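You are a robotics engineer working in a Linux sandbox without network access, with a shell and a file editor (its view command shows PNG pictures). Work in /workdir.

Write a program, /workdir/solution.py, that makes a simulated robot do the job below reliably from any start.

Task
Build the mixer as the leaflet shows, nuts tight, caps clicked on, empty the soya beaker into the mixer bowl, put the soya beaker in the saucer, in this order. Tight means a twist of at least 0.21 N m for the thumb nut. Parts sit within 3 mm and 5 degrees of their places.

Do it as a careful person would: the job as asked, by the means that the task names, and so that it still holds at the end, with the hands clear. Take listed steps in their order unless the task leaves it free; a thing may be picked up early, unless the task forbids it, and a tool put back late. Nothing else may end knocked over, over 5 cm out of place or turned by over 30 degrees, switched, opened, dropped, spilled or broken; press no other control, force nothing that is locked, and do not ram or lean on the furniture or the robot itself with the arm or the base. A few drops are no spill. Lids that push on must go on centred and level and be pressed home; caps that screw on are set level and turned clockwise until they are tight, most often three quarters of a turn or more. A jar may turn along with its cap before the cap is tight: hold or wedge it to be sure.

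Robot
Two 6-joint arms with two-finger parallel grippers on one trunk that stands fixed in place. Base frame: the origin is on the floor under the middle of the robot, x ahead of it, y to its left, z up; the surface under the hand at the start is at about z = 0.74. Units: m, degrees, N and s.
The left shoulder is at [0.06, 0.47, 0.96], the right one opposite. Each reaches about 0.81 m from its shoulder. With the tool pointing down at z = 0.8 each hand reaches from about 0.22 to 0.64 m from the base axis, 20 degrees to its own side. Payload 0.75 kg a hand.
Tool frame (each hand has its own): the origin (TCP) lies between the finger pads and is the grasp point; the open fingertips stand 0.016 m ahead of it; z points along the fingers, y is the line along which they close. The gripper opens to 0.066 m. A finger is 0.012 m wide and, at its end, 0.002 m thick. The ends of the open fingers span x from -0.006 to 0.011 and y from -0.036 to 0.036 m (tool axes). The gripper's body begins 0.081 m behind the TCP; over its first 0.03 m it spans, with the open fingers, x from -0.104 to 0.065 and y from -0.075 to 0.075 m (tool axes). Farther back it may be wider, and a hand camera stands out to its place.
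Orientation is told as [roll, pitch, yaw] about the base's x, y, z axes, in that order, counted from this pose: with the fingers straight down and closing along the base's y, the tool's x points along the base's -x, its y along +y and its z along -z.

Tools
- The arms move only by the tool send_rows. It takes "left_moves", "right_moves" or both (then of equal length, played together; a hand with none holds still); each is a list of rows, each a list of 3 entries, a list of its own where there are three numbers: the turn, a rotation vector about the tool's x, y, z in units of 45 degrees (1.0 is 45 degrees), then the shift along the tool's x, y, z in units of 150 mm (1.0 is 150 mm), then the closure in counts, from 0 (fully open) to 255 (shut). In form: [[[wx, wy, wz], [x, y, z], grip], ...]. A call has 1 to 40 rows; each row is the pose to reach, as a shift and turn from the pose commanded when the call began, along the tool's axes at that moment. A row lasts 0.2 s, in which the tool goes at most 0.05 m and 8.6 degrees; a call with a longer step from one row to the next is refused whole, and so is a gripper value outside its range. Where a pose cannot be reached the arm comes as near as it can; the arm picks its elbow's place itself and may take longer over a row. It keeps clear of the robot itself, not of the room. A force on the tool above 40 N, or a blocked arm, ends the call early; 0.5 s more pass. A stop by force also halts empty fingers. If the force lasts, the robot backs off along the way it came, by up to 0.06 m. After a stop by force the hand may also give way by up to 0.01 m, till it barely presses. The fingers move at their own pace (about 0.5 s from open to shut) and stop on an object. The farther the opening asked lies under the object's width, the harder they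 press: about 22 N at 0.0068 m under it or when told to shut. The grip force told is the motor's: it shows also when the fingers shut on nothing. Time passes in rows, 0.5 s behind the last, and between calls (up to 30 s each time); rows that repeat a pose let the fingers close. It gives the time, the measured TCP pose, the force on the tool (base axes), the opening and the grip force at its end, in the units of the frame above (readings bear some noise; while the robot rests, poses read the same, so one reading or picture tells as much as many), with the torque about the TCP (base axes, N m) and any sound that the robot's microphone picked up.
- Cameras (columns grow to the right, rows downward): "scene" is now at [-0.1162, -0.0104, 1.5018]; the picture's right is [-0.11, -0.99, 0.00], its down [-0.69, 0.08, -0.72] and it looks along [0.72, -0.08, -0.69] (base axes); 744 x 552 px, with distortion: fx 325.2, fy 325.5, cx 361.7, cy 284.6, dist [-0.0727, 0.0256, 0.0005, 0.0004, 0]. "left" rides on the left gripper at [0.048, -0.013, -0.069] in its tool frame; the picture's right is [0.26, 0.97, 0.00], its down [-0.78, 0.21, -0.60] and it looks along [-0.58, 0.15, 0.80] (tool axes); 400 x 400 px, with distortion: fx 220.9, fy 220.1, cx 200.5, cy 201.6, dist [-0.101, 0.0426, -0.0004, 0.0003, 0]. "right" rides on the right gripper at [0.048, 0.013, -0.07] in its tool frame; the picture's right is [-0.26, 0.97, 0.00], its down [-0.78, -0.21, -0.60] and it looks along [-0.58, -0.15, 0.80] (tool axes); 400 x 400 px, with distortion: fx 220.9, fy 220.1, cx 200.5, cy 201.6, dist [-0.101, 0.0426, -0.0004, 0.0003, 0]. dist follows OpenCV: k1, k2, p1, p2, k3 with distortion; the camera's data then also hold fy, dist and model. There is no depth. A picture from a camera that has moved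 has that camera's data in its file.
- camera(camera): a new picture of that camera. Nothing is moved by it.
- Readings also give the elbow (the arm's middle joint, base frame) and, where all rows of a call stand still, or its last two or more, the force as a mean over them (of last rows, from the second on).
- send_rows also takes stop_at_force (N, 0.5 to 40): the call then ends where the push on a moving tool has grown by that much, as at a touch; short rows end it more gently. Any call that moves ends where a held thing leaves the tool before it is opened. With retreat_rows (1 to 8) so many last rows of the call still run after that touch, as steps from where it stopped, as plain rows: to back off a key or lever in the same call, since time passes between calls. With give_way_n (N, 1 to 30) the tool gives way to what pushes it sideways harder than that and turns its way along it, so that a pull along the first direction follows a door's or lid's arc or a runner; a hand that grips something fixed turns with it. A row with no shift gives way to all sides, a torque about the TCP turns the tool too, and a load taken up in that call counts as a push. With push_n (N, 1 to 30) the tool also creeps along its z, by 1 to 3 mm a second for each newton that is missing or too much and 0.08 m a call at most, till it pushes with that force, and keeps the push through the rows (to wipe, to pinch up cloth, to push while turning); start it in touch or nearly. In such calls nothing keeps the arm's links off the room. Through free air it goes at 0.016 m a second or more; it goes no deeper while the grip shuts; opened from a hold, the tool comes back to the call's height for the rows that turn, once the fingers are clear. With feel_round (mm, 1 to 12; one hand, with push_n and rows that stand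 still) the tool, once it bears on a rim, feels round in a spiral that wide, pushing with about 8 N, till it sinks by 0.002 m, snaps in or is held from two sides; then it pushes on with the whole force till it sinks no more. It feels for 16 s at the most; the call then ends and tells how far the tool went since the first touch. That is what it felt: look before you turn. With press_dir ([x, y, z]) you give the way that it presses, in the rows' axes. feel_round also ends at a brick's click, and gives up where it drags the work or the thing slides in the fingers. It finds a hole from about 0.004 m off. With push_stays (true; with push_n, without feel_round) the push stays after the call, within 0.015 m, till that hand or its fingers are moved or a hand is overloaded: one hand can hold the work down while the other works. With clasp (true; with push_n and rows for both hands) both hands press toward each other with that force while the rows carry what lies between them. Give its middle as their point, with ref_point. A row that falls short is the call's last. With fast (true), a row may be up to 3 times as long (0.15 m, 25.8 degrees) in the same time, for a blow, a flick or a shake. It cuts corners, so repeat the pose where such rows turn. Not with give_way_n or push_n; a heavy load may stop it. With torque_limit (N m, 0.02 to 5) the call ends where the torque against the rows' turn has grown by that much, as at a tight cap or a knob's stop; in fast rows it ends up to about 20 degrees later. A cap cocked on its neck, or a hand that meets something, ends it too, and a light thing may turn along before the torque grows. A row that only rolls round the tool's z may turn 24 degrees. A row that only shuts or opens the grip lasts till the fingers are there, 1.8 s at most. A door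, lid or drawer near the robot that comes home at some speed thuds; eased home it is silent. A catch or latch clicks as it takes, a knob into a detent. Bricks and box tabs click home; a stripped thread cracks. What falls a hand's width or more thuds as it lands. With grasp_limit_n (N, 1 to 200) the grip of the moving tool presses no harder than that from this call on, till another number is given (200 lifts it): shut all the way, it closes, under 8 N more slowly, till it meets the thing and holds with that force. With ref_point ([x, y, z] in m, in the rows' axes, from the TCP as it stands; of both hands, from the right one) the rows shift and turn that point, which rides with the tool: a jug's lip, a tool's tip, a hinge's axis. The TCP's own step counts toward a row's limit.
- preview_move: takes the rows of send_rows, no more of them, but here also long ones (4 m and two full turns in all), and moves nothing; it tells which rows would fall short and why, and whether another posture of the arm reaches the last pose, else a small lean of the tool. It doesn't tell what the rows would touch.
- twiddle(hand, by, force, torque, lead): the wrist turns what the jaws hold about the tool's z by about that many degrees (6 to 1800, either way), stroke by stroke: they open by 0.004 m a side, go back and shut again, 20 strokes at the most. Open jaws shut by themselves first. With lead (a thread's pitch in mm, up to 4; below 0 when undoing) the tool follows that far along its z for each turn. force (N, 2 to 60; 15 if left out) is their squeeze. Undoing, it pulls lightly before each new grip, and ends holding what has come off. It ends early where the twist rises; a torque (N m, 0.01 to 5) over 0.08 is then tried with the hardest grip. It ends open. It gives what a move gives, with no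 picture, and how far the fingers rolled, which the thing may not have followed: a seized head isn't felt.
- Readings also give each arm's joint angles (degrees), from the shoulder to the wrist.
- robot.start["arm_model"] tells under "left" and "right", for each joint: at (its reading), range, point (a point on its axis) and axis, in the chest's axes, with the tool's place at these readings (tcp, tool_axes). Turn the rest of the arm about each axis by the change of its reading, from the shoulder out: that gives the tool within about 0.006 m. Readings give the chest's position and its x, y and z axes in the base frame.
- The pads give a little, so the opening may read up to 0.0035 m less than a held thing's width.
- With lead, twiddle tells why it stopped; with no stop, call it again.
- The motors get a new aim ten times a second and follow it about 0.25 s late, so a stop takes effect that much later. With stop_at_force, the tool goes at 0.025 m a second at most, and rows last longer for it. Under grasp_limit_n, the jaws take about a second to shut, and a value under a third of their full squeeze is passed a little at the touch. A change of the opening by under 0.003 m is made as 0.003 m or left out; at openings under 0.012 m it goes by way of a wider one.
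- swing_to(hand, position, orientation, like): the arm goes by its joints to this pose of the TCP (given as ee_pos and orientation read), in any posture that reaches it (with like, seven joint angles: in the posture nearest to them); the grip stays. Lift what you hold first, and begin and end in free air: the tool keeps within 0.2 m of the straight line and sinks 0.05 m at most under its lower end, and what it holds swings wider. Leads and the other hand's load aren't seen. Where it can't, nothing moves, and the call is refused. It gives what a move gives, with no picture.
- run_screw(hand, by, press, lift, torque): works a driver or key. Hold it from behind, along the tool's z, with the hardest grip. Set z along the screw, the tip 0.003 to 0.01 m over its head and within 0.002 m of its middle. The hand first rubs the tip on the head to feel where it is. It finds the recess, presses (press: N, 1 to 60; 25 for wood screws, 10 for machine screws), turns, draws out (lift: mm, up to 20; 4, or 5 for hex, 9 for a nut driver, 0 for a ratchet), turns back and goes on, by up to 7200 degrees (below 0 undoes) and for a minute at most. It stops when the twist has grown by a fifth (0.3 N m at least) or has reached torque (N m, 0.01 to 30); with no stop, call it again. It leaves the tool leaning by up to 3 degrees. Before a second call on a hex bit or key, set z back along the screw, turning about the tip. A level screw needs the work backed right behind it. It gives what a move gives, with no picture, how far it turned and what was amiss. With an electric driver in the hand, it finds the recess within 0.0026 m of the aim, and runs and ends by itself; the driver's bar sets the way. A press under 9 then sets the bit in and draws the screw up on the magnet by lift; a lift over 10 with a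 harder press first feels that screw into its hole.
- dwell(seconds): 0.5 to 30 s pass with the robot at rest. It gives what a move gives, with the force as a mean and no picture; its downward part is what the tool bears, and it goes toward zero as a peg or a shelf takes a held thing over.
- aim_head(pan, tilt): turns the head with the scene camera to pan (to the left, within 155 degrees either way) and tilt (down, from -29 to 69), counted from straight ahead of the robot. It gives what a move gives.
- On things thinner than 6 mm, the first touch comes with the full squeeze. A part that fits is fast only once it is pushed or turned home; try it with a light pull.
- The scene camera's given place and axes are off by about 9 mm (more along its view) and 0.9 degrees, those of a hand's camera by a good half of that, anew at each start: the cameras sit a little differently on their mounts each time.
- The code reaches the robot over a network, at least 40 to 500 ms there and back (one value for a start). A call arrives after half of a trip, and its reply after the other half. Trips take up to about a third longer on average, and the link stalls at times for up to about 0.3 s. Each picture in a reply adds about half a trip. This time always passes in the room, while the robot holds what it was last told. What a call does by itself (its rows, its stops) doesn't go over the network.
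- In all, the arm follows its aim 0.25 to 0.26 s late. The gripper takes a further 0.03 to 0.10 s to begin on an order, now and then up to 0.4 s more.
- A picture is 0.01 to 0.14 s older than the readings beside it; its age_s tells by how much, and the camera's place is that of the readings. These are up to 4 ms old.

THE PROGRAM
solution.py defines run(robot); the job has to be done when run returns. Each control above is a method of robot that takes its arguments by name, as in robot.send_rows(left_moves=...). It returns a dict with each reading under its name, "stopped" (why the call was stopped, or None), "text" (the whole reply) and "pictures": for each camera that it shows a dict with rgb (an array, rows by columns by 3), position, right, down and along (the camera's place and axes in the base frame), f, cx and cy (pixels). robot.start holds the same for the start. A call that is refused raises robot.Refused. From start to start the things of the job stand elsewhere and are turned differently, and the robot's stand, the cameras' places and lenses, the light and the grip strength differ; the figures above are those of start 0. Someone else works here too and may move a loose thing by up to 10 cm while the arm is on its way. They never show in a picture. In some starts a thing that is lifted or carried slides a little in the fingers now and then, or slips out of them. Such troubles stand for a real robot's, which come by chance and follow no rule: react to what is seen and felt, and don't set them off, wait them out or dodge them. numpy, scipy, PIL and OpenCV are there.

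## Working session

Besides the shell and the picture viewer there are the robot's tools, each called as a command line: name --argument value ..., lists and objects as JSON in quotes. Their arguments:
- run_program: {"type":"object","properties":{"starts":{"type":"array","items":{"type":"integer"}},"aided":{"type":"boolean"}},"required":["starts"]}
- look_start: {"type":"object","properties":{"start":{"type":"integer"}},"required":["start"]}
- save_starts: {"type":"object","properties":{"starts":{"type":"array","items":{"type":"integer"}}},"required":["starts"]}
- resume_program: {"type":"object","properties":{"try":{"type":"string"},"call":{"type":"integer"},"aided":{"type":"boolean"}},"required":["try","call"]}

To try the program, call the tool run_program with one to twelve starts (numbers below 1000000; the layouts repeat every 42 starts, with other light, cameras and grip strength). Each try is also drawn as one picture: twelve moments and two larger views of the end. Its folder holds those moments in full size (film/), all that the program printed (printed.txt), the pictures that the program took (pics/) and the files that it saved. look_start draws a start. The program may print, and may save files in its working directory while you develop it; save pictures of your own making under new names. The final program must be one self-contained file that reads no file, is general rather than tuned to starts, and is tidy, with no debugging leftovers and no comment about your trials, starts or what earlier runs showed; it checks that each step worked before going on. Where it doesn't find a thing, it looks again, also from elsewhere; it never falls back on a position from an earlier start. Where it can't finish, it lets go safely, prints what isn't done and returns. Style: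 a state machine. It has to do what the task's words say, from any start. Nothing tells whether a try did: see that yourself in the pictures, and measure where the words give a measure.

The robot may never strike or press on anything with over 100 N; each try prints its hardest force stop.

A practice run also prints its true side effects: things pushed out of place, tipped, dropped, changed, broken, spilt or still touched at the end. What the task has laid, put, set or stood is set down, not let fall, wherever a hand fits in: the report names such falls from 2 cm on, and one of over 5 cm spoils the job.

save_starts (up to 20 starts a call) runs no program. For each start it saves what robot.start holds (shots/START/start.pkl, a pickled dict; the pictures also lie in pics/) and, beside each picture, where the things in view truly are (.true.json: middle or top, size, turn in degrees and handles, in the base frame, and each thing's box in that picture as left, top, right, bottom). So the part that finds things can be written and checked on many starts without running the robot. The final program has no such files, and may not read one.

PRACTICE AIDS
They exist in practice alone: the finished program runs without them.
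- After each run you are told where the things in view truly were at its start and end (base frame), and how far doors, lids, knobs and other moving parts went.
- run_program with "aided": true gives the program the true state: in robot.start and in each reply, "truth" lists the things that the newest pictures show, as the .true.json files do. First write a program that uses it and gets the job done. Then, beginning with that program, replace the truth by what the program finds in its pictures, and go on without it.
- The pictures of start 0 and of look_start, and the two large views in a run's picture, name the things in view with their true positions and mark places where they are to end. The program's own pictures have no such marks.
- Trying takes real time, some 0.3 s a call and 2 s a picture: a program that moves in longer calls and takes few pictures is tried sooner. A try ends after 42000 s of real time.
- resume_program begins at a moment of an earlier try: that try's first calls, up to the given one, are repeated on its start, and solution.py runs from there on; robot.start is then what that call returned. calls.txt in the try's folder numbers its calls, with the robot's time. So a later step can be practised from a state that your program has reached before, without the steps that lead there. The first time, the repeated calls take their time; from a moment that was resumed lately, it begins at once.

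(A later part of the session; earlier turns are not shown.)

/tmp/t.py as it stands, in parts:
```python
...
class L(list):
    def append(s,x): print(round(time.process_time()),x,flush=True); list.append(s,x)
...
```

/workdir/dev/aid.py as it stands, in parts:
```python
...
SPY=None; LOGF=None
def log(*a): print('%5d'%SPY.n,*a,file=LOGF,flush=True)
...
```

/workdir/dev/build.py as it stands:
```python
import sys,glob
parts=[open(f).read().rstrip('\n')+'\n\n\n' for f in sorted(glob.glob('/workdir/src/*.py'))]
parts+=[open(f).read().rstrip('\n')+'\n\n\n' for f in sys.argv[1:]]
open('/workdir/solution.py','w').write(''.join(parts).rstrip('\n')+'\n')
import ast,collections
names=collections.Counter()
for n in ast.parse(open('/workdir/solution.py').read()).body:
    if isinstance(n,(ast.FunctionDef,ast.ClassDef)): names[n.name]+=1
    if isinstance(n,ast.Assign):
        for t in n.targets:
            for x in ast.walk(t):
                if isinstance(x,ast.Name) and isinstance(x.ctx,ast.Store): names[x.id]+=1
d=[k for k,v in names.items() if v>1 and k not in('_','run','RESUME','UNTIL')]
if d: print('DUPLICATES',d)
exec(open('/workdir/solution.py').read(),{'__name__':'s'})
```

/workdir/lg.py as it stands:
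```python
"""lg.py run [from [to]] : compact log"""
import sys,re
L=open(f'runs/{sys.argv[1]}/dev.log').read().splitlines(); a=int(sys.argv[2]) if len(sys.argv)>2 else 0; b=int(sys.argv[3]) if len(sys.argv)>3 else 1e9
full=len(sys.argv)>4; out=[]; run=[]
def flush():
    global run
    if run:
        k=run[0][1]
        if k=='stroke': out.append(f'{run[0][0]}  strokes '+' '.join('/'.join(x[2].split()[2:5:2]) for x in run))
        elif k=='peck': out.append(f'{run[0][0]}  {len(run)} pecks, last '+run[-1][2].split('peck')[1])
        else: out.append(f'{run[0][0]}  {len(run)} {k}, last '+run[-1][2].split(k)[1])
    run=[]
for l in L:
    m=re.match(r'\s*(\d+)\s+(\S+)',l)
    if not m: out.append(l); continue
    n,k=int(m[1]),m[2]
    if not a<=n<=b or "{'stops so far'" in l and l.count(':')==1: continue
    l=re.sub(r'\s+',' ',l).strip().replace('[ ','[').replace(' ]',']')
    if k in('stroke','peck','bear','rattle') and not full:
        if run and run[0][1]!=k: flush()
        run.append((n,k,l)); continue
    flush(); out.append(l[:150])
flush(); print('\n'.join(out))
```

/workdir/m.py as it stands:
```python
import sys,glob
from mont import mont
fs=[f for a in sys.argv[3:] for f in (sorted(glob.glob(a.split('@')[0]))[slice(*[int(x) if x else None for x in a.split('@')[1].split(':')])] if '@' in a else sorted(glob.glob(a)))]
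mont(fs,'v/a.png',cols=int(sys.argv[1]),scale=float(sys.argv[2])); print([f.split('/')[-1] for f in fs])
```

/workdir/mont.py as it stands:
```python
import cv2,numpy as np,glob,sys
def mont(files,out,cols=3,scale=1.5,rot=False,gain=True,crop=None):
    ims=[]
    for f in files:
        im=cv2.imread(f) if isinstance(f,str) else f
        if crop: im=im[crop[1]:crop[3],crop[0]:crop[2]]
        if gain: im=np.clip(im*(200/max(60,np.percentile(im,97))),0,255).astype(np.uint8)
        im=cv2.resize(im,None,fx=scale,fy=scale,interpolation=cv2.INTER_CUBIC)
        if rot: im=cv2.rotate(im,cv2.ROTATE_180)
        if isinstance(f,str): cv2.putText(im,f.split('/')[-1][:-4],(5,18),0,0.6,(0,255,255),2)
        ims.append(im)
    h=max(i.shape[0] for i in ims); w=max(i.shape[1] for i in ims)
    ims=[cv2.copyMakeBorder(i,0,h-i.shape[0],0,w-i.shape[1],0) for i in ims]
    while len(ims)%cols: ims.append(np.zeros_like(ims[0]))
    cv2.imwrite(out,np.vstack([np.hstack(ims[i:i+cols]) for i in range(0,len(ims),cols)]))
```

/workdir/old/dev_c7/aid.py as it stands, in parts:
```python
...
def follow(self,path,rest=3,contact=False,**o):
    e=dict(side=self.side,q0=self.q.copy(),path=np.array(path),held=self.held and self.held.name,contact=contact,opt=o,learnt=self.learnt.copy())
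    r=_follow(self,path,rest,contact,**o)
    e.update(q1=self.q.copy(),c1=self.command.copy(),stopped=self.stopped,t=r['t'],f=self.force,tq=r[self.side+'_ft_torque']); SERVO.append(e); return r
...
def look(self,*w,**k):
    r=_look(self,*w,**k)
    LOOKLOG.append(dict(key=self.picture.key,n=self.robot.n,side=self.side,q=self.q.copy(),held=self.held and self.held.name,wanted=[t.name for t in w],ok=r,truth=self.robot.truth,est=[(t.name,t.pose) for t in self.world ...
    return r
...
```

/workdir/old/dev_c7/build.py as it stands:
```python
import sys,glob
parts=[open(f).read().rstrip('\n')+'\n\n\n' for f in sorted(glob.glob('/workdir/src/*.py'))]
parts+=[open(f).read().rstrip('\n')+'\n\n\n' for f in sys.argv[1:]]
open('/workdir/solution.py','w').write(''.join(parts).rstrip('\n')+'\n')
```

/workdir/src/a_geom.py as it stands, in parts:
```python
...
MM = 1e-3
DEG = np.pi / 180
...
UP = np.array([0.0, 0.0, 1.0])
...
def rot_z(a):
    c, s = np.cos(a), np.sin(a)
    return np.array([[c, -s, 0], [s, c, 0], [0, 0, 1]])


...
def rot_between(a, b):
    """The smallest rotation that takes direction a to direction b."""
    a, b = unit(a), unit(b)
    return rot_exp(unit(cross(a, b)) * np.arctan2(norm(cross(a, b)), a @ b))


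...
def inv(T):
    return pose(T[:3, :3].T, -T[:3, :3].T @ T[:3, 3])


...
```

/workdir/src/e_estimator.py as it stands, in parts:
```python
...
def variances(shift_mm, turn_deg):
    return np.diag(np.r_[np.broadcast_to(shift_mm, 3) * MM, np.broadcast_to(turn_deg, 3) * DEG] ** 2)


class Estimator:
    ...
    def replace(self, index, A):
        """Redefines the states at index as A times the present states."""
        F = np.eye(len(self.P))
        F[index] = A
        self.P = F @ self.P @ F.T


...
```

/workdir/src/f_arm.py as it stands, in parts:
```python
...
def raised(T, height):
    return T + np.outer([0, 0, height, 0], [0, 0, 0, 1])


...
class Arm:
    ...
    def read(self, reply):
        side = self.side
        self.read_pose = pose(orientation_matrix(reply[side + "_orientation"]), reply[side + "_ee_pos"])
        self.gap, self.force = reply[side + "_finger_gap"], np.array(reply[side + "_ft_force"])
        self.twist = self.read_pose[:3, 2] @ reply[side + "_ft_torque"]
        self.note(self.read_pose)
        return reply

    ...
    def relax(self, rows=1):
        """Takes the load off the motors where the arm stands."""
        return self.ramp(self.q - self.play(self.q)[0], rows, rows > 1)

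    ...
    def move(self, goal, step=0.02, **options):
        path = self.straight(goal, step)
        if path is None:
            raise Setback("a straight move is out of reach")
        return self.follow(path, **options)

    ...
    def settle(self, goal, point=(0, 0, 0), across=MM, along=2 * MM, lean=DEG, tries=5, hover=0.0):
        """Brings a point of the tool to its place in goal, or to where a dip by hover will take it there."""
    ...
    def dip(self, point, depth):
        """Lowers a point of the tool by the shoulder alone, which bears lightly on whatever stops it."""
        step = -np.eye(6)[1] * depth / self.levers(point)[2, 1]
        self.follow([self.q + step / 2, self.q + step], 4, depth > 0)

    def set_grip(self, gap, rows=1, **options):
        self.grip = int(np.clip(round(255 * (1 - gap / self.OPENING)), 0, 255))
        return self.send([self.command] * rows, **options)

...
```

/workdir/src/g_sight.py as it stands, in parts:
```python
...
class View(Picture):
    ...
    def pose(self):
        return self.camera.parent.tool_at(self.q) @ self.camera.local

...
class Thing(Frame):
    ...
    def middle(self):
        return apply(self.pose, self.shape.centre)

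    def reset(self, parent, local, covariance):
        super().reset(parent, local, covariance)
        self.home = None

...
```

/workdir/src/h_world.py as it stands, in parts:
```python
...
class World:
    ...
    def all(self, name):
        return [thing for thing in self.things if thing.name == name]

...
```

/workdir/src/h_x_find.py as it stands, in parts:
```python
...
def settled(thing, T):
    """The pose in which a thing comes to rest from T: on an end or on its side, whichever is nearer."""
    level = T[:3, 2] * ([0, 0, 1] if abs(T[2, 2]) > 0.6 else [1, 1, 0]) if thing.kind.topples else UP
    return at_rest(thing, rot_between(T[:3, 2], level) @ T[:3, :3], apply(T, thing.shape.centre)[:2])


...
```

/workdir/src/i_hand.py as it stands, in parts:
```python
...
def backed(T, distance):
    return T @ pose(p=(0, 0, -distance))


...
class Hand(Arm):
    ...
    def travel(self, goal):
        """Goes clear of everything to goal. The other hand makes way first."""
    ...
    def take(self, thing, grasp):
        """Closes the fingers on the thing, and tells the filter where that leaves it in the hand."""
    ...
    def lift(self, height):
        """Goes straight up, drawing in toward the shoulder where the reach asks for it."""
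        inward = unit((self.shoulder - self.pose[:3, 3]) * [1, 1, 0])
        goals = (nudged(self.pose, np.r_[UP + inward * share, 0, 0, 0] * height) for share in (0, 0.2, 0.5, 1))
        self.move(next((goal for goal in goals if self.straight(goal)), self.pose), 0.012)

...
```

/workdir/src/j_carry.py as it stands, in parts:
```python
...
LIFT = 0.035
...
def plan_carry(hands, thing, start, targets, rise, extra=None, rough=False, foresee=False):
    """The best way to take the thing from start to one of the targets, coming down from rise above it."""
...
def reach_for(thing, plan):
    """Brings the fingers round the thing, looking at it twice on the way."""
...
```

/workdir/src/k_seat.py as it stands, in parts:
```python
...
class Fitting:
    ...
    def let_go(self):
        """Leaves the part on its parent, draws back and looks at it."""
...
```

```bash
cd /workdir && python lg.py 056_start88 | cut -c1-170; python tr.py 055_start88 497 503 nut; python tr.py 056_start88 497 516 nut;  python m.py 3 0.65 runs/055_start88/look/0502.jpg runs/056_start88/look/050[23].jpg
```

```text
491 == fetch (fit the nut) t 0
491 pick nut right cost 0.2 lean 0 w 28 [436.6 -313.8 746.6] -> [524.5 -207.1 860.1]
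497 look stand:False 0.41
502 gap 26.8 in hand [-1.7 0.2 -1.1] turn [-0.5 -0.2 0.]
502 == fit (fit the nut) t 1086
511  1 pecks, last  off [0. 0.] at [0.6 -0.8 7.4]
516 let go at [0.9 -0.4 7.6] seen True [0.4 -0.1 6.2]
516 == check_seat (fit the nut) t 1112
516 stand [424.9 -131.6 -36.9] t 1112 setbacks 4
497 | nut [11.3 -182.6 -64.7] tilt[0.0 0.0] yaw-30 T[13.0 -180.0 -61.0] t0 y96 CSN
502 | nut* [9.1 -183.7 -31.8] tilt[0.9 0.5] yaw-31 T[11.0 -181.0 -28.0] t1 y96 CN
497 | nut [12.3 -181.7 -64.2] tilt[0.0 -0.0] yaw-30 T[13.0 -180.0 -61.0] t0 y96 CsN
502 | nut* [12.1 -181.1 -30.5] tilt[-0.2 -0.4] yaw-30 T[13.0 -180.0 -28.0] t1 y96 BN
504 | nut* [113.8 -94.8 96.2] tilt[-0.2 -0.2] yaw-36 T[115.0 -92.0 98.0] t0 y90 BBSSN
506 | nut* [100.0 -73.6 90.9] tilt[-0.1 -0.3] yaw-37 T[101.0 -71.0 93.0] t0 y89 BBPSN
508 | nut* [98.2 -75.0 77.4] tilt[-0.2 -0.3] yaw-37 T[99.0 -73.0 80.0] t0 y89 BBSN
516 | nut [100.0 -75.7 62.5] tilt[-0.2 -0.2] yaw-37 T[101.0 -73.0 65.0] t0 y91 SBBSN
['0502.jpg', '0502.jpg']
```

View /workdir/v/a.png

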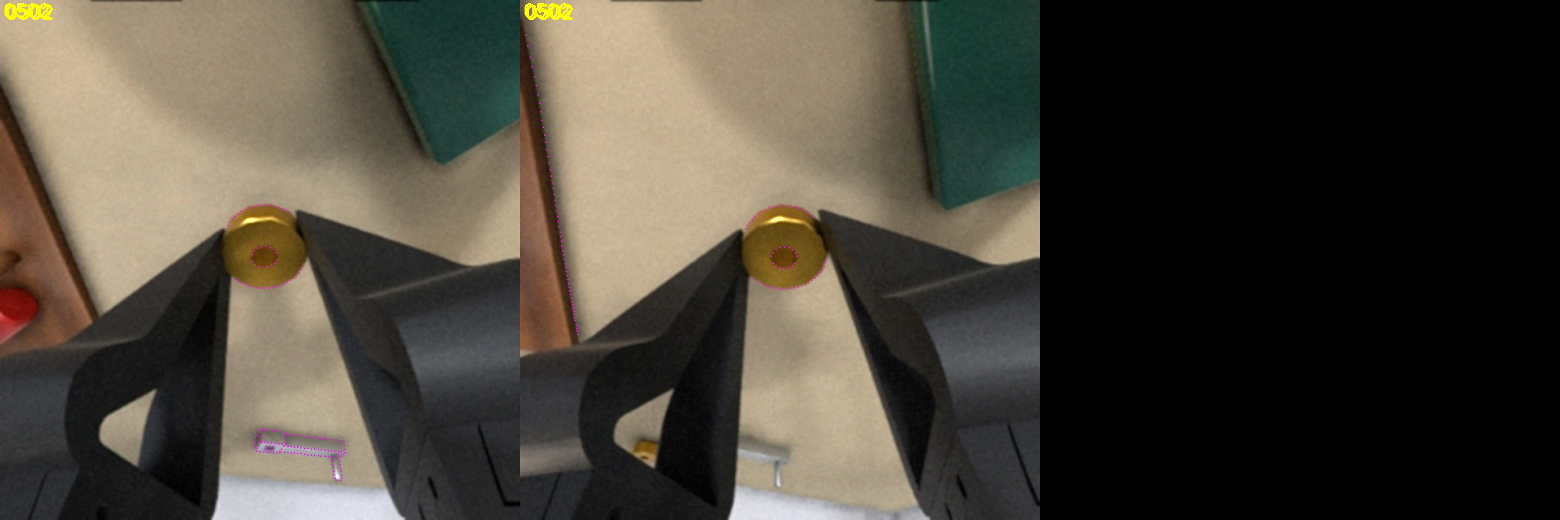

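```bash
cd /workdir && cat > dev/x.py <<'E'
RESUME='/workdir/runs/054_start88/ck/0491.pkl'
def experiment(job):
    h=job.right; nut=min(job.world.all('nut'),key=lambda t:-t.middle[1])
    plan=plan_carry([h],nut,nut.pose,[nut.pose],LIFT); R=(nut.pose@plan.grasp.held)[:3,:3]; reach_for(nut,plan)
    for dx,tip,flat in ((1,3,1),(4,3,1),(7,3,1),(1,6,1),(4,6,1),(4,8,1),(1,3,0),(4,6,0),(-2,3,1)):
        def goal(b): return backed(pose(R,nut.pose[:3,3]+UP*(tip+16)*MM-R[:,0]*dx*MM),b)
        h.move(goal(.018)); h.look(nut,others=0); h.move(goal(0),.01); h.settle(goal(0),across=.7*MM,along=.7*MM,tries=4); h.look(nut,others=0)
        for k in range(3):
            b=(inv(h.pose)@nut.pose)[:3,3]*1e3
            h.set_grip(0,2)
            if (h.gap<.0258)==flat: break
            h.set_grip(.04,2); R=rot_z(15*DEG*(-1)**k)@R; h.move(goal(0)); h.settle(goal(0),across=.7*MM,along=.7*MM,tries=3)
        g=[h.gap]; h.take(nut,plan.grasp); h.lift(.008); g.append(h.gap); out=[]
        for k in range(3):
            h.look(nut,others=0); out.append(np.r_[nut.local[:3,3]*1e3,nut.local[:2,2]/DEG])
            if k<2: h.follow([h.q+np.eye(6)[0]*.03*a for a in (1,0,1,0,1,0,1,0,1,0)]); g.append(h.gap)
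        log('dx',dx,'tip',tip,'flat',flat,'before',b,'gaps',np.array(g)*1e3,'f %.0f'%SPY.last['right_grasp_force'],*out)
        h.dip(np.zeros(3),.01); h.relax(); h.let_go(); nut.reset(nut.estimator,settled(nut,nut.pose),variances([3,3,.2],[.05,.05,3]))
def UNTIL(job,state):
    if state.__name__=='fetch': experiment(job); return True
E
python dev/build.py dev/aid.py dev/x.py
```

```text
(no output)
```

resume_program --try "054_start88" --call 491 --aided true

```text
start 88: the program ran to its end; ended at 1381 s after 189 calls; force stops 0; side effects: none; picture: runs/057_start88/film.png
truly, at the start (base frame, m): mixer stand middle [0.462, -0.037, 0.808], turned -177.0 degrees; mixer bowl middle [0.538, 0.262, 0.776], turned -153.0 degrees; mixer paddle middle [0.55, -0.383, 0.807], turned -134.0 degrees; mixer bridge middle [0.249, -0.06, 0.745], turned -93.0 degrees; long sleeve middle [0.307, -0.312, 0.795], turned -78.0 degrees; long sleeve middle [0.32, -0.371, 0.795], turned -78.0 degrees; shaft bush middle [0.368, -0.602, 0.75], turned 89.0 degrees; mixer crank middle [0.539, -0.553, 0.757], turned 1.0 degrees; thumb nut middle [0.344, -0.174, 0.747], turned 125.0 degrees; thumb nut middle [0.44, -0.236, 0.747], turned 28.0 degrees; shaft cap middle [0.398, -0.438, 0.748], turned 29.0 degrees; crank cap middle [0.313, -0.411, 0.759], turned 52.0 degrees; soya beaker middle [0.339, 0.101, 0.783], turned 14.0 degrees; saucer top [0.298, 0.249, 0.744], turned -78.0 degrees; saucer middle [0.298, 0.249, 0.746], turned -78.0 degrees; peg board middle [0.296, -0.391, 0.753], turned -78.0 degrees
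truly, at the end (base frame, m): mixer stand middle [0.425, -0.129, 0.808], turned 144.0 degrees; mixer bowl middle [0.425, -0.127, 0.79], turned 126.0 degrees; mixer paddle middle [0.425, -0.126, 0.825], turned -125.0 degrees; mixer bridge middle [0.425, -0.128, 0.854], turned 144.0 degrees; long sleeve middle [0.324, -0.055, 0.801], turned -57.0 degrees; long sleeve middle [0.526, -0.202, 0.801], turned -74.0 degrees; shaft bush middle [0.425, -0.127, 0.859], turned 151.0 degrees; mixer crank middle [0.543, -0.554, 0.757], turned -1.0 degrees; thumb nut middle [0.422, -0.32, 0.747], turned 109.0 degrees; thumb nut middle [0.455, -0.615, 0.747], turned -21.0 degrees; shaft cap middle [0.398, -0.438, 0.748], turned 29.0 degrees; crank cap middle [0.31, -0.41, 0.759], turned 140.0 degrees; soya beaker middle [0.339, 0.101, 0.783], turned 14.0 degrees; saucer top [0.298, 0.249, 0.744], turned -78.0 degrees; peg board middle [0.295, -0.392, 0.753], turned -77.0 degrees; saucer middle [0.298, 0.249, 0.746], turned -78.0 degrees
```

```bash
cd /workdir && cut -c1-230 runs/057_start88/dev.log
```

```text
  491 == fetch (fit the nut) t 0
  522 dx 1 tip 3 flat 1 before [ 1.5  0.2 19.7] gaps [39.6 26.4 26.4 26.4] f 33 [ 0.2  0.3 19.1  0.1 -0.3] [ 0.3  0.3 19.  -0.1 -0.1] [ 0.3  0.3 19.1 -0.1 -0.1]
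  542 dx 4 tip 3 flat 1 before [ 4.6  0.3 19.2] gaps [24.8 24.8 24.8 24.8] f 32 [ 4.4  0.5 19.6 -0.1 -0.7] [ 4.6  0.5 19.4 -0.5 -0.7] [ 4.5  0.5 19.5 -0.3 -0.8]
  558 dx 7 tip 3 flat 1 before [ 7.3  0.3 18.1] gaps [24.8 24.8 24.8 24.8] f 33 [ 6.7  0.5 18.5  1.5 -0.7] [ 6.9  0.5 18.3  0.4 -1. ] [ 6.8  0.6 18.4  0.9 -1.3]
  577 dx 1 tip 6 flat 1 before [ 0.8  0.5 22. ] gaps [24.8 24.8 24.8 24.8] f 33 [ 1.   0.3 22.3  0.6 -0.5] [ 0.9  0.3 22.4  0.9 -0.6] [ 0.9  0.3 22.4  0.7 -0.7]
  594 dx 4 tip 6 flat 1 before [ 4.4  0.2 22.5] gaps [24.8 24.8 24.8 24.8] f 33 [ 4.1  0.4 23.   0.6 -0.5] [ 4.1  0.4 23.   0.8 -0.6] [ 4.2  0.4 22.9  0.4 -0.8]
  610 dx 4 tip 8 flat 1 before [ 5.   0.2 23.5] gaps [24.8 24.8 24.8 24.8] f 33 [ 4.2  0.3 24.   0.6 -0.5] [ 4.3  0.4 23.9  0.7 -0.6] [ 4.2  0.4 23.9  1.1 -0.8]
  632 dx 1 tip 3 flat 0 before [ 1.1 -0.3 19.7] gaps [26.4 26.4 26.4 26.4] f 34 [ 0.9  0.2 20.1 -0.3  0.2] [ 0.9  0.2 20.1 -0.2  0.2] [ 0.9  0.2 20.1  0.   0.2]
  650 dx 4 tip 6 flat 0 before [ 5.6  0.3 21.9] gaps [26.4 26.4 26.4 26.4] f 32 [ 5.2  0.2 22.4  0.6  0.7] [ 5.2  0.2 22.4  0.7  0.7] [ 5.2  0.2 22.4  0.8  0.8]
  677 dx -2 tip 3 flat 1 before [-1.9 -0.4 19.4] gaps [24.8 24.8 24.8 24.8] f 33 [-2.8  0.2 19.1 -0.3 -0.5] [-2.9  0.2 19.3 -0.1 -0.5] [-3.   0.1 19.4 -0.1 -0.4]
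  680 stand [ 424.7 -131.7  -36.7] t 1380 setbacks 4
```

```bash
cd /workdir && cat > dev/x.py <<'E'
RESUME='/workdir/runs/054_start88/ck/0491.pkl'
def experiment(job):
    h=job.right; nut=min(job.world.all('nut'),key=lambda t:-t.middle[1]); spot=nut.pose
    plan=plan_carry([h],nut,nut.pose,[nut.pose],LIFT); R=(nut.pose@plan.grasp.held)[:3,:3]; reach_for(nut,plan)
    for flat in (0,1,1,1,1,1,1):
        def goal(b): return backed(pose(R,nut.pose[:3,3]+UP*19*MM-R[:,0]*2*MM),b)
        h.move(goal(.018)); h.look(nut,others=0); h.move(goal(0),.01); h.settle(goal(0),across=1.2*MM,along=1*MM,tries=3)
        for k in range(4):
            h.set_grip(0,2)
            if h.gap>.035: h.set_grip(0,2)
            if (h.gap<.0258)==flat: break
            h.set_grip(.04,2); R=rot_z(15*DEG*(-1)**k)@R; h.move(goal(0)); h.settle(goal(0),across=1.2*MM,along=1*MM,tries=2)
        g=h.gap; T=goal(0); h.take(nut,plan.grasp); h.lift(LIFT); h.look(nut,others=0); a=nut.local[:3,3]*1e3
        try:
            h.travel(pose(rot_z(.3)@R,[.52,-.3,.93])); h.look(nut,others=0); b=nut.local[:3,3]*1e3; h.travel(raised(T,LIFT)); h.look(nut,others=0)
        except Setback as e: log('flat',flat,'gap %.1f'%(g*1e3),a,'SLIP',e); return
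        log('flat',flat,'gap %.1f'%(g*1e3),a,b,nut.local[:3,3]*1e3)
        h.move(raised(T,.005),.01); h.dip(np.zeros(3),.009); h.relax(); h.let_go(); nut.reset(nut.estimator,settled(nut,nut.pose),variances([3,3,.2],[.05,.05,3]))
def UNTIL(job,state):
    if state.__name__=='fetch': experiment(job); return True
E
python dev/build.py dev/aid.py dev/x.py
```

```text
(no output)
```

resume_program --try "054_start88" --call 491 --aided true

```text
start 88: the program ran to its end; ended at 1413 s after 187 calls; force stops 0; side effects: none; picture: runs/058_start88/film.png
truly, at the start (base frame, m): mixer stand middle [0.462, -0.037, 0.808], turned -177.0 degrees; mixer bowl middle [0.538, 0.262, 0.776], turned -153.0 degrees; mixer paddle middle [0.55, -0.383, 0.807], turned -134.0 degrees; mixer bridge middle [0.249, -0.06, 0.745], turned -93.0 degrees; long sleeve middle [0.307, -0.312, 0.795], turned -78.0 degrees; long sleeve middle [0.32, -0.371, 0.795], turned -78.0 degrees; shaft bush middle [0.368, -0.602, 0.75], turned 89.0 degrees; mixer crank middle [0.539, -0.553, 0.757], turned 1.0 degrees; thumb nut middle [0.344, -0.174, 0.747], turned 125.0 degrees; thumb nut middle [0.44, -0.236, 0.747], turned 28.0 degrees; shaft cap middle [0.398, -0.438, 0.748], turned 29.0 degrees; crank cap middle [0.313, -0.411, 0.759], turned 52.0 degrees; soya beaker middle [0.339, 0.101, 0.783], turned 14.0 degrees; saucer top [0.298, 0.249, 0.744], turned -78.0 degrees; saucer middle [0.298, 0.249, 0.746], turned -78.0 degrees; peg board middle [0.296, -0.391, 0.753], turned -78.0 degrees
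truly, at the end (base frame, m): mixer stand middle [0.425, -0.129, 0.808], turned 144.0 degrees; mixer bowl middle [0.425, -0.127, 0.79], turned 126.0 degrees; mixer paddle middle [0.425, -0.126, 0.825], turned -125.0 degrees; mixer bridge middle [0.425, -0.128, 0.854], turned 144.0 degrees; long sleeve middle [0.324, -0.055, 0.801], turned -57.0 degrees; long sleeve middle [0.526, -0.202, 0.801], turned -74.0 degrees; shaft bush middle [0.425, -0.127, 0.859], turned 151.0 degrees; mixer crank middle [0.543, -0.554, 0.757], turned -1.0 degrees; thumb nut middle [0.435, -0.304, 0.747], turned 98.0 degrees; thumb nut middle [0.455, -0.615, 0.747], turned -21.0 degrees; shaft cap middle [0.398, -0.438, 0.748], turned 29.0 degrees; crank cap middle [0.31, -0.41, 0.759], turned 140.0 degrees; soya beaker middle [0.339, 0.101, 0.783], turned 14.0 degrees; saucer top [0.298, 0.249, 0.744], turned -78.0 degrees; peg board middle [0.295, -0.392, 0.753], turned -77.0 degrees; leaflet middle [0.754, -0.095, 0.873], turned -90.0 degrees
```

```bash
cd /workdir && cut -c1-230 runs/058_start88/dev.log
```

```text
  491 == fetch (fit the nut) t 0
  510 flat 0 gap 26.8 [ 1.7  0.3 18.8] [ 1.7  0.4 18.8] [ 1.8  0.4 18.7]
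  537 flat 1 gap 40.4 [ 1.5  0.3 18.9] [ 1.5  0.3 18.9] [ 1.5  0.3 19. ]
  563 flat 1 gap 40.4 [ 1.5  0.4 19.3] [ 1.4  0.4 19.4] [ 1.4  0.4 19.4]
  591 flat 1 gap 40.4 [ 1.   0.3 19.6] [ 0.9  0.3 19.8] [ 0.8  0.3 19.9]
  617 flat 1 gap 40.8 [ 3.1  0.3 19.4] [ 3.1  0.3 19.5] [ 3.1  0.3 19.4]
  646 flat 1 gap 40.8 [ 0.4  0.4 19.3] [ 0.4  0.4 19.3] [ 0.4  0.4 19.3]
  674 flat 1 gap 39.6 [ 2.2  0.3 19.3] [ 2.3  0.3 19.3] [ 2.3  0.3 19.2]
  678 stand [ 424.8 -131.8  -36.7] t 1413 setbacks 4
```

```bash
cd /workdir && python - <<'E'
s=open('dev/x.py').read()
s=s.replace("for k in range(4):","for k in range(9):").replace("R=rot_z(15*DEG*(-1)**k)@R; h.move(goal(0)); h.settle(goal(0),across=1.2*MM,along=1*MM,tries=2)","h.follow([h.q+np.eye(6)[5]*7*DEG*(1 if h.q[5]<1.5 else -8)]); R=rot_between(h.pose[:3,2],-UP)@h.pose[:3,:3]").replace("(0,1,1,1,1,1,1)","(0,1,1,1,1,1)").replace("g=h.gap; T=goal(0); h.take(nut,plan.grasp);","T=goal(0); h.take(nut,plan.grasp); g=h.gap;")
open('dev/x.py','w').write(s)
E
python dev/build.py dev/aid.py dev/x.py
```

```text
(no output)
```

resume_program --try "054_start88" --call 491 --aided true

```text
start 88: the program ran to its end; ended at 1260 s after 105 calls; force stops 0; side effects: none; picture: runs/059_start88/film.png
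truly, at the start (base frame, m): mixer stand middle [0.462, -0.037, 0.808], turned -177.0 degrees; mixer bowl middle [0.538, 0.262, 0.776], turned -153.0 degrees; mixer paddle middle [0.55, -0.383, 0.807], turned -134.0 degrees; mixer bridge middle [0.249, -0.06, 0.745], turned -93.0 degrees; long sleeve middle [0.307, -0.312, 0.795], turned -78.0 degrees; long sleeve middle [0.32, -0.371, 0.795], turned -78.0 degrees; shaft bush middle [0.368, -0.602, 0.75], turned 89.0 degrees; mixer crank middle [0.539, -0.553, 0.757], turned 1.0 degrees; thumb nut middle [0.344, -0.174, 0.747], turned 125.0 degrees; thumb nut middle [0.44, -0.236, 0.747], turned 28.0 degrees; shaft cap middle [0.398, -0.438, 0.748], turned 29.0 degrees; crank cap middle [0.313, -0.411, 0.759], turned 52.0 degrees; soya beaker middle [0.339, 0.101, 0.783], turned 14.0 degrees; saucer top [0.298, 0.249, 0.744], turned -78.0 degrees; saucer middle [0.298, 0.249, 0.746], turned -78.0 degrees; peg board middle [0.296, -0.391, 0.753], turned -78.0 degrees
truly, at the end (base frame, m): mixer stand middle [0.425, -0.129, 0.808], turned 144.0 degrees; mixer bowl middle [0.425, -0.127, 0.79], turned 126.0 degrees; mixer paddle middle [0.425, -0.126, 0.825], turned -125.0 degrees; mixer bridge middle [0.425, -0.128, 0.854], turned 144.0 degrees; long sleeve middle [0.324, -0.055, 0.801], turned -57.0 degrees; long sleeve middle [0.526, -0.202, 0.801], turned -74.0 degrees; shaft bush middle [0.425, -0.127, 0.859], turned 151.0 degrees; mixer crank middle [0.543, -0.554, 0.757], turned -1.0 degrees; thumb nut middle [0.425, -0.31, 0.747], turned 105.0 degrees; thumb nut middle [0.455, -0.615, 0.747], turned -21.0 degrees; shaft cap middle [0.398, -0.438, 0.748], turned 29.0 degrees; crank cap middle [0.31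, -0.41, 0.759], turned 140.0 degrees; soya beaker middle [0.339, 0.101, 0.783], turned 14.0 degrees; saucer top [0.298, 0.249, 0.744], turned -78.0 degrees; peg board middle [0.295, -0.392, 0.753], turned -77.0 degrees; saucer middle [0.298, 0.249, 0.746], turned -78.0 degrees
```

```bash
cd /workdir && cut -c1-230 runs/059_start88/dev.log
```

```text
  491 == fetch (fit the nut) t 0
  512 flat 0 gap 26.8 [ 2.8  0.3 19. ] [ 2.8  0.4 19. ] [ 2.9  0.4 18.9]
  531 flat 1 gap 24.8 [-0.2  0.3 18.9] [-0.3  0.2 19.1] [-0.3  0.2 19.1]
  547 flat 1 gap 24.8 [ 1.5  0.3 19.1] [ 1.5  0.2 19.2] [ 1.6  0.3 19.1]
  562 flat 1 gap 24.8 [ 1.6  0.3 18.7] [ 1.9  0.3 19.8] [ 2.   0.3 19.8]
  577 flat 1 gap 24.8 [ 1.7  0.3 18.9] [ 1.6  0.3 19. ] [ 1.6  0.3 19. ]
  592 flat 1 gap 24.8 [ 1.1  0.3 19.7] [ 1.2  0.2 19.7] [ 1.2  0.2 19.7]
  596 stand [ 424.8 -131.7  -36.8] t 1260 setbacks 4
```

```bash
cd /workdir && ls && wc -l src/*.py && cat dev/x.py | head -50
```

```text
dev
dry.sh
dryall.sh
dv.py
lg.py
m.py
mont.py
old
pics
plot.py
reach.py
runs
shots
solution.py
src
start0
stats.py
t1.py
t10.py
t11.py
t12.py
t13.py
t14.py
t15.py
t16.py
t17.py
t18.py
t19.py
t2.py
t20.py
t21.py
t22.py
t23.py
t24.py
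t25.py
t26.py
t27.py
t28.py
t29.py
t3.py
t30.py
t31.py
t32.py
t33.py
t34.py
t35.py
t36.py
t37.py
t38.py
t39.py
t4.py
t40.py
t41.py
t42.py
t43.py
t44.py
t45.py
t46.py
t47.py
t48.py
t49.py
t5.py
t50.py
t51.py
t52.py
t53.py
t6.py
t7.py
t8.py
t9.py
tab.py
tr.py
v
   117 src/a_geom.py
   176 src/b_shape.py
   237 src/c_picture.py
   189 src/d_parts.py
    86 src/e_estimator.py
   297 src/f_arm.py
   198 src/g_sight.py
   105 src/h_world.py
   193 src/h_x_find.py
   263 src/i_hand.py
   289 src/j_carry.py
   246 src/k_seat.py
   176 src/l_walk.py
    94 src/m_pour.py
   450 src/z_job.py
  3116 total
RESUME='/workdir/runs/054_start88/ck/0491.pkl'
def experiment(job):
    h=job.right; nut=min(job.world.all('nut'),key=lambda t:-t.middle[1]); spot=nut.pose
    plan=plan_carry([h],nut,nut.pose,[nut.pose],LIFT); R=(nut.pose@plan.grasp.held)[:3,:3]; reach_for(nut,plan)
    for flat in (0,1,1,1,1,1):
        def goal(b): return backed(pose(R,nut.pose[:3,3]+UP*19*MM-R[:,0]*2*MM),b)
        h.move(goal(.018)); h.look(nut,others=0); h.move(goal(0),.01); h.settle(goal(0),across=1.2*MM,along=1*MM,tries=3)
        for k in range(9):
            h.set_grip(0,2)
            if h.gap>.035: h.set_grip(0,2)
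            if (h.gap<.0258)==flat: break
            h.set_grip(.04,2); h.follow([h.q+np.eye(6)[5]*7*DEG*(1 if h.q[5]<1.5 else -8)]); R=rot_between(h.pose[:3,2],-UP)@h.pose[:3,:3]
        T=goal(0); h.take(nut,plan.grasp); g=h.gap; h.lift(LIFT); h.look(nut,others=0); a=nut.local[:3,3]*1e3
        try:
            h.travel(pose(rot_z(.3)@R,[.52,-.3,.93])); h.look(nut,others=0); b=nut.local[:3,3]*1e3; h.travel(raised(T,LIFT)); h.look(nut,others=0)
        except Setback as e: log('flat',flat,'gap %.1f'%(g*1e3),a,'SLIP',e); return
        log('flat',flat,'gap %.1f'%(g*1e3),a,b,nut.local[:3,3]*1e3)
        h.move(raised(T,.005),.01); h.dip(np.zeros(3),.009); h.relax(); h.let_go(); nut.reset(nut.estimator,settled(nut,nut.pose),variances([3,3,.2],[.05,.05,3]))
def UNTIL(job,state):
    if state.__name__=='fetch': experiment(job); return True
```

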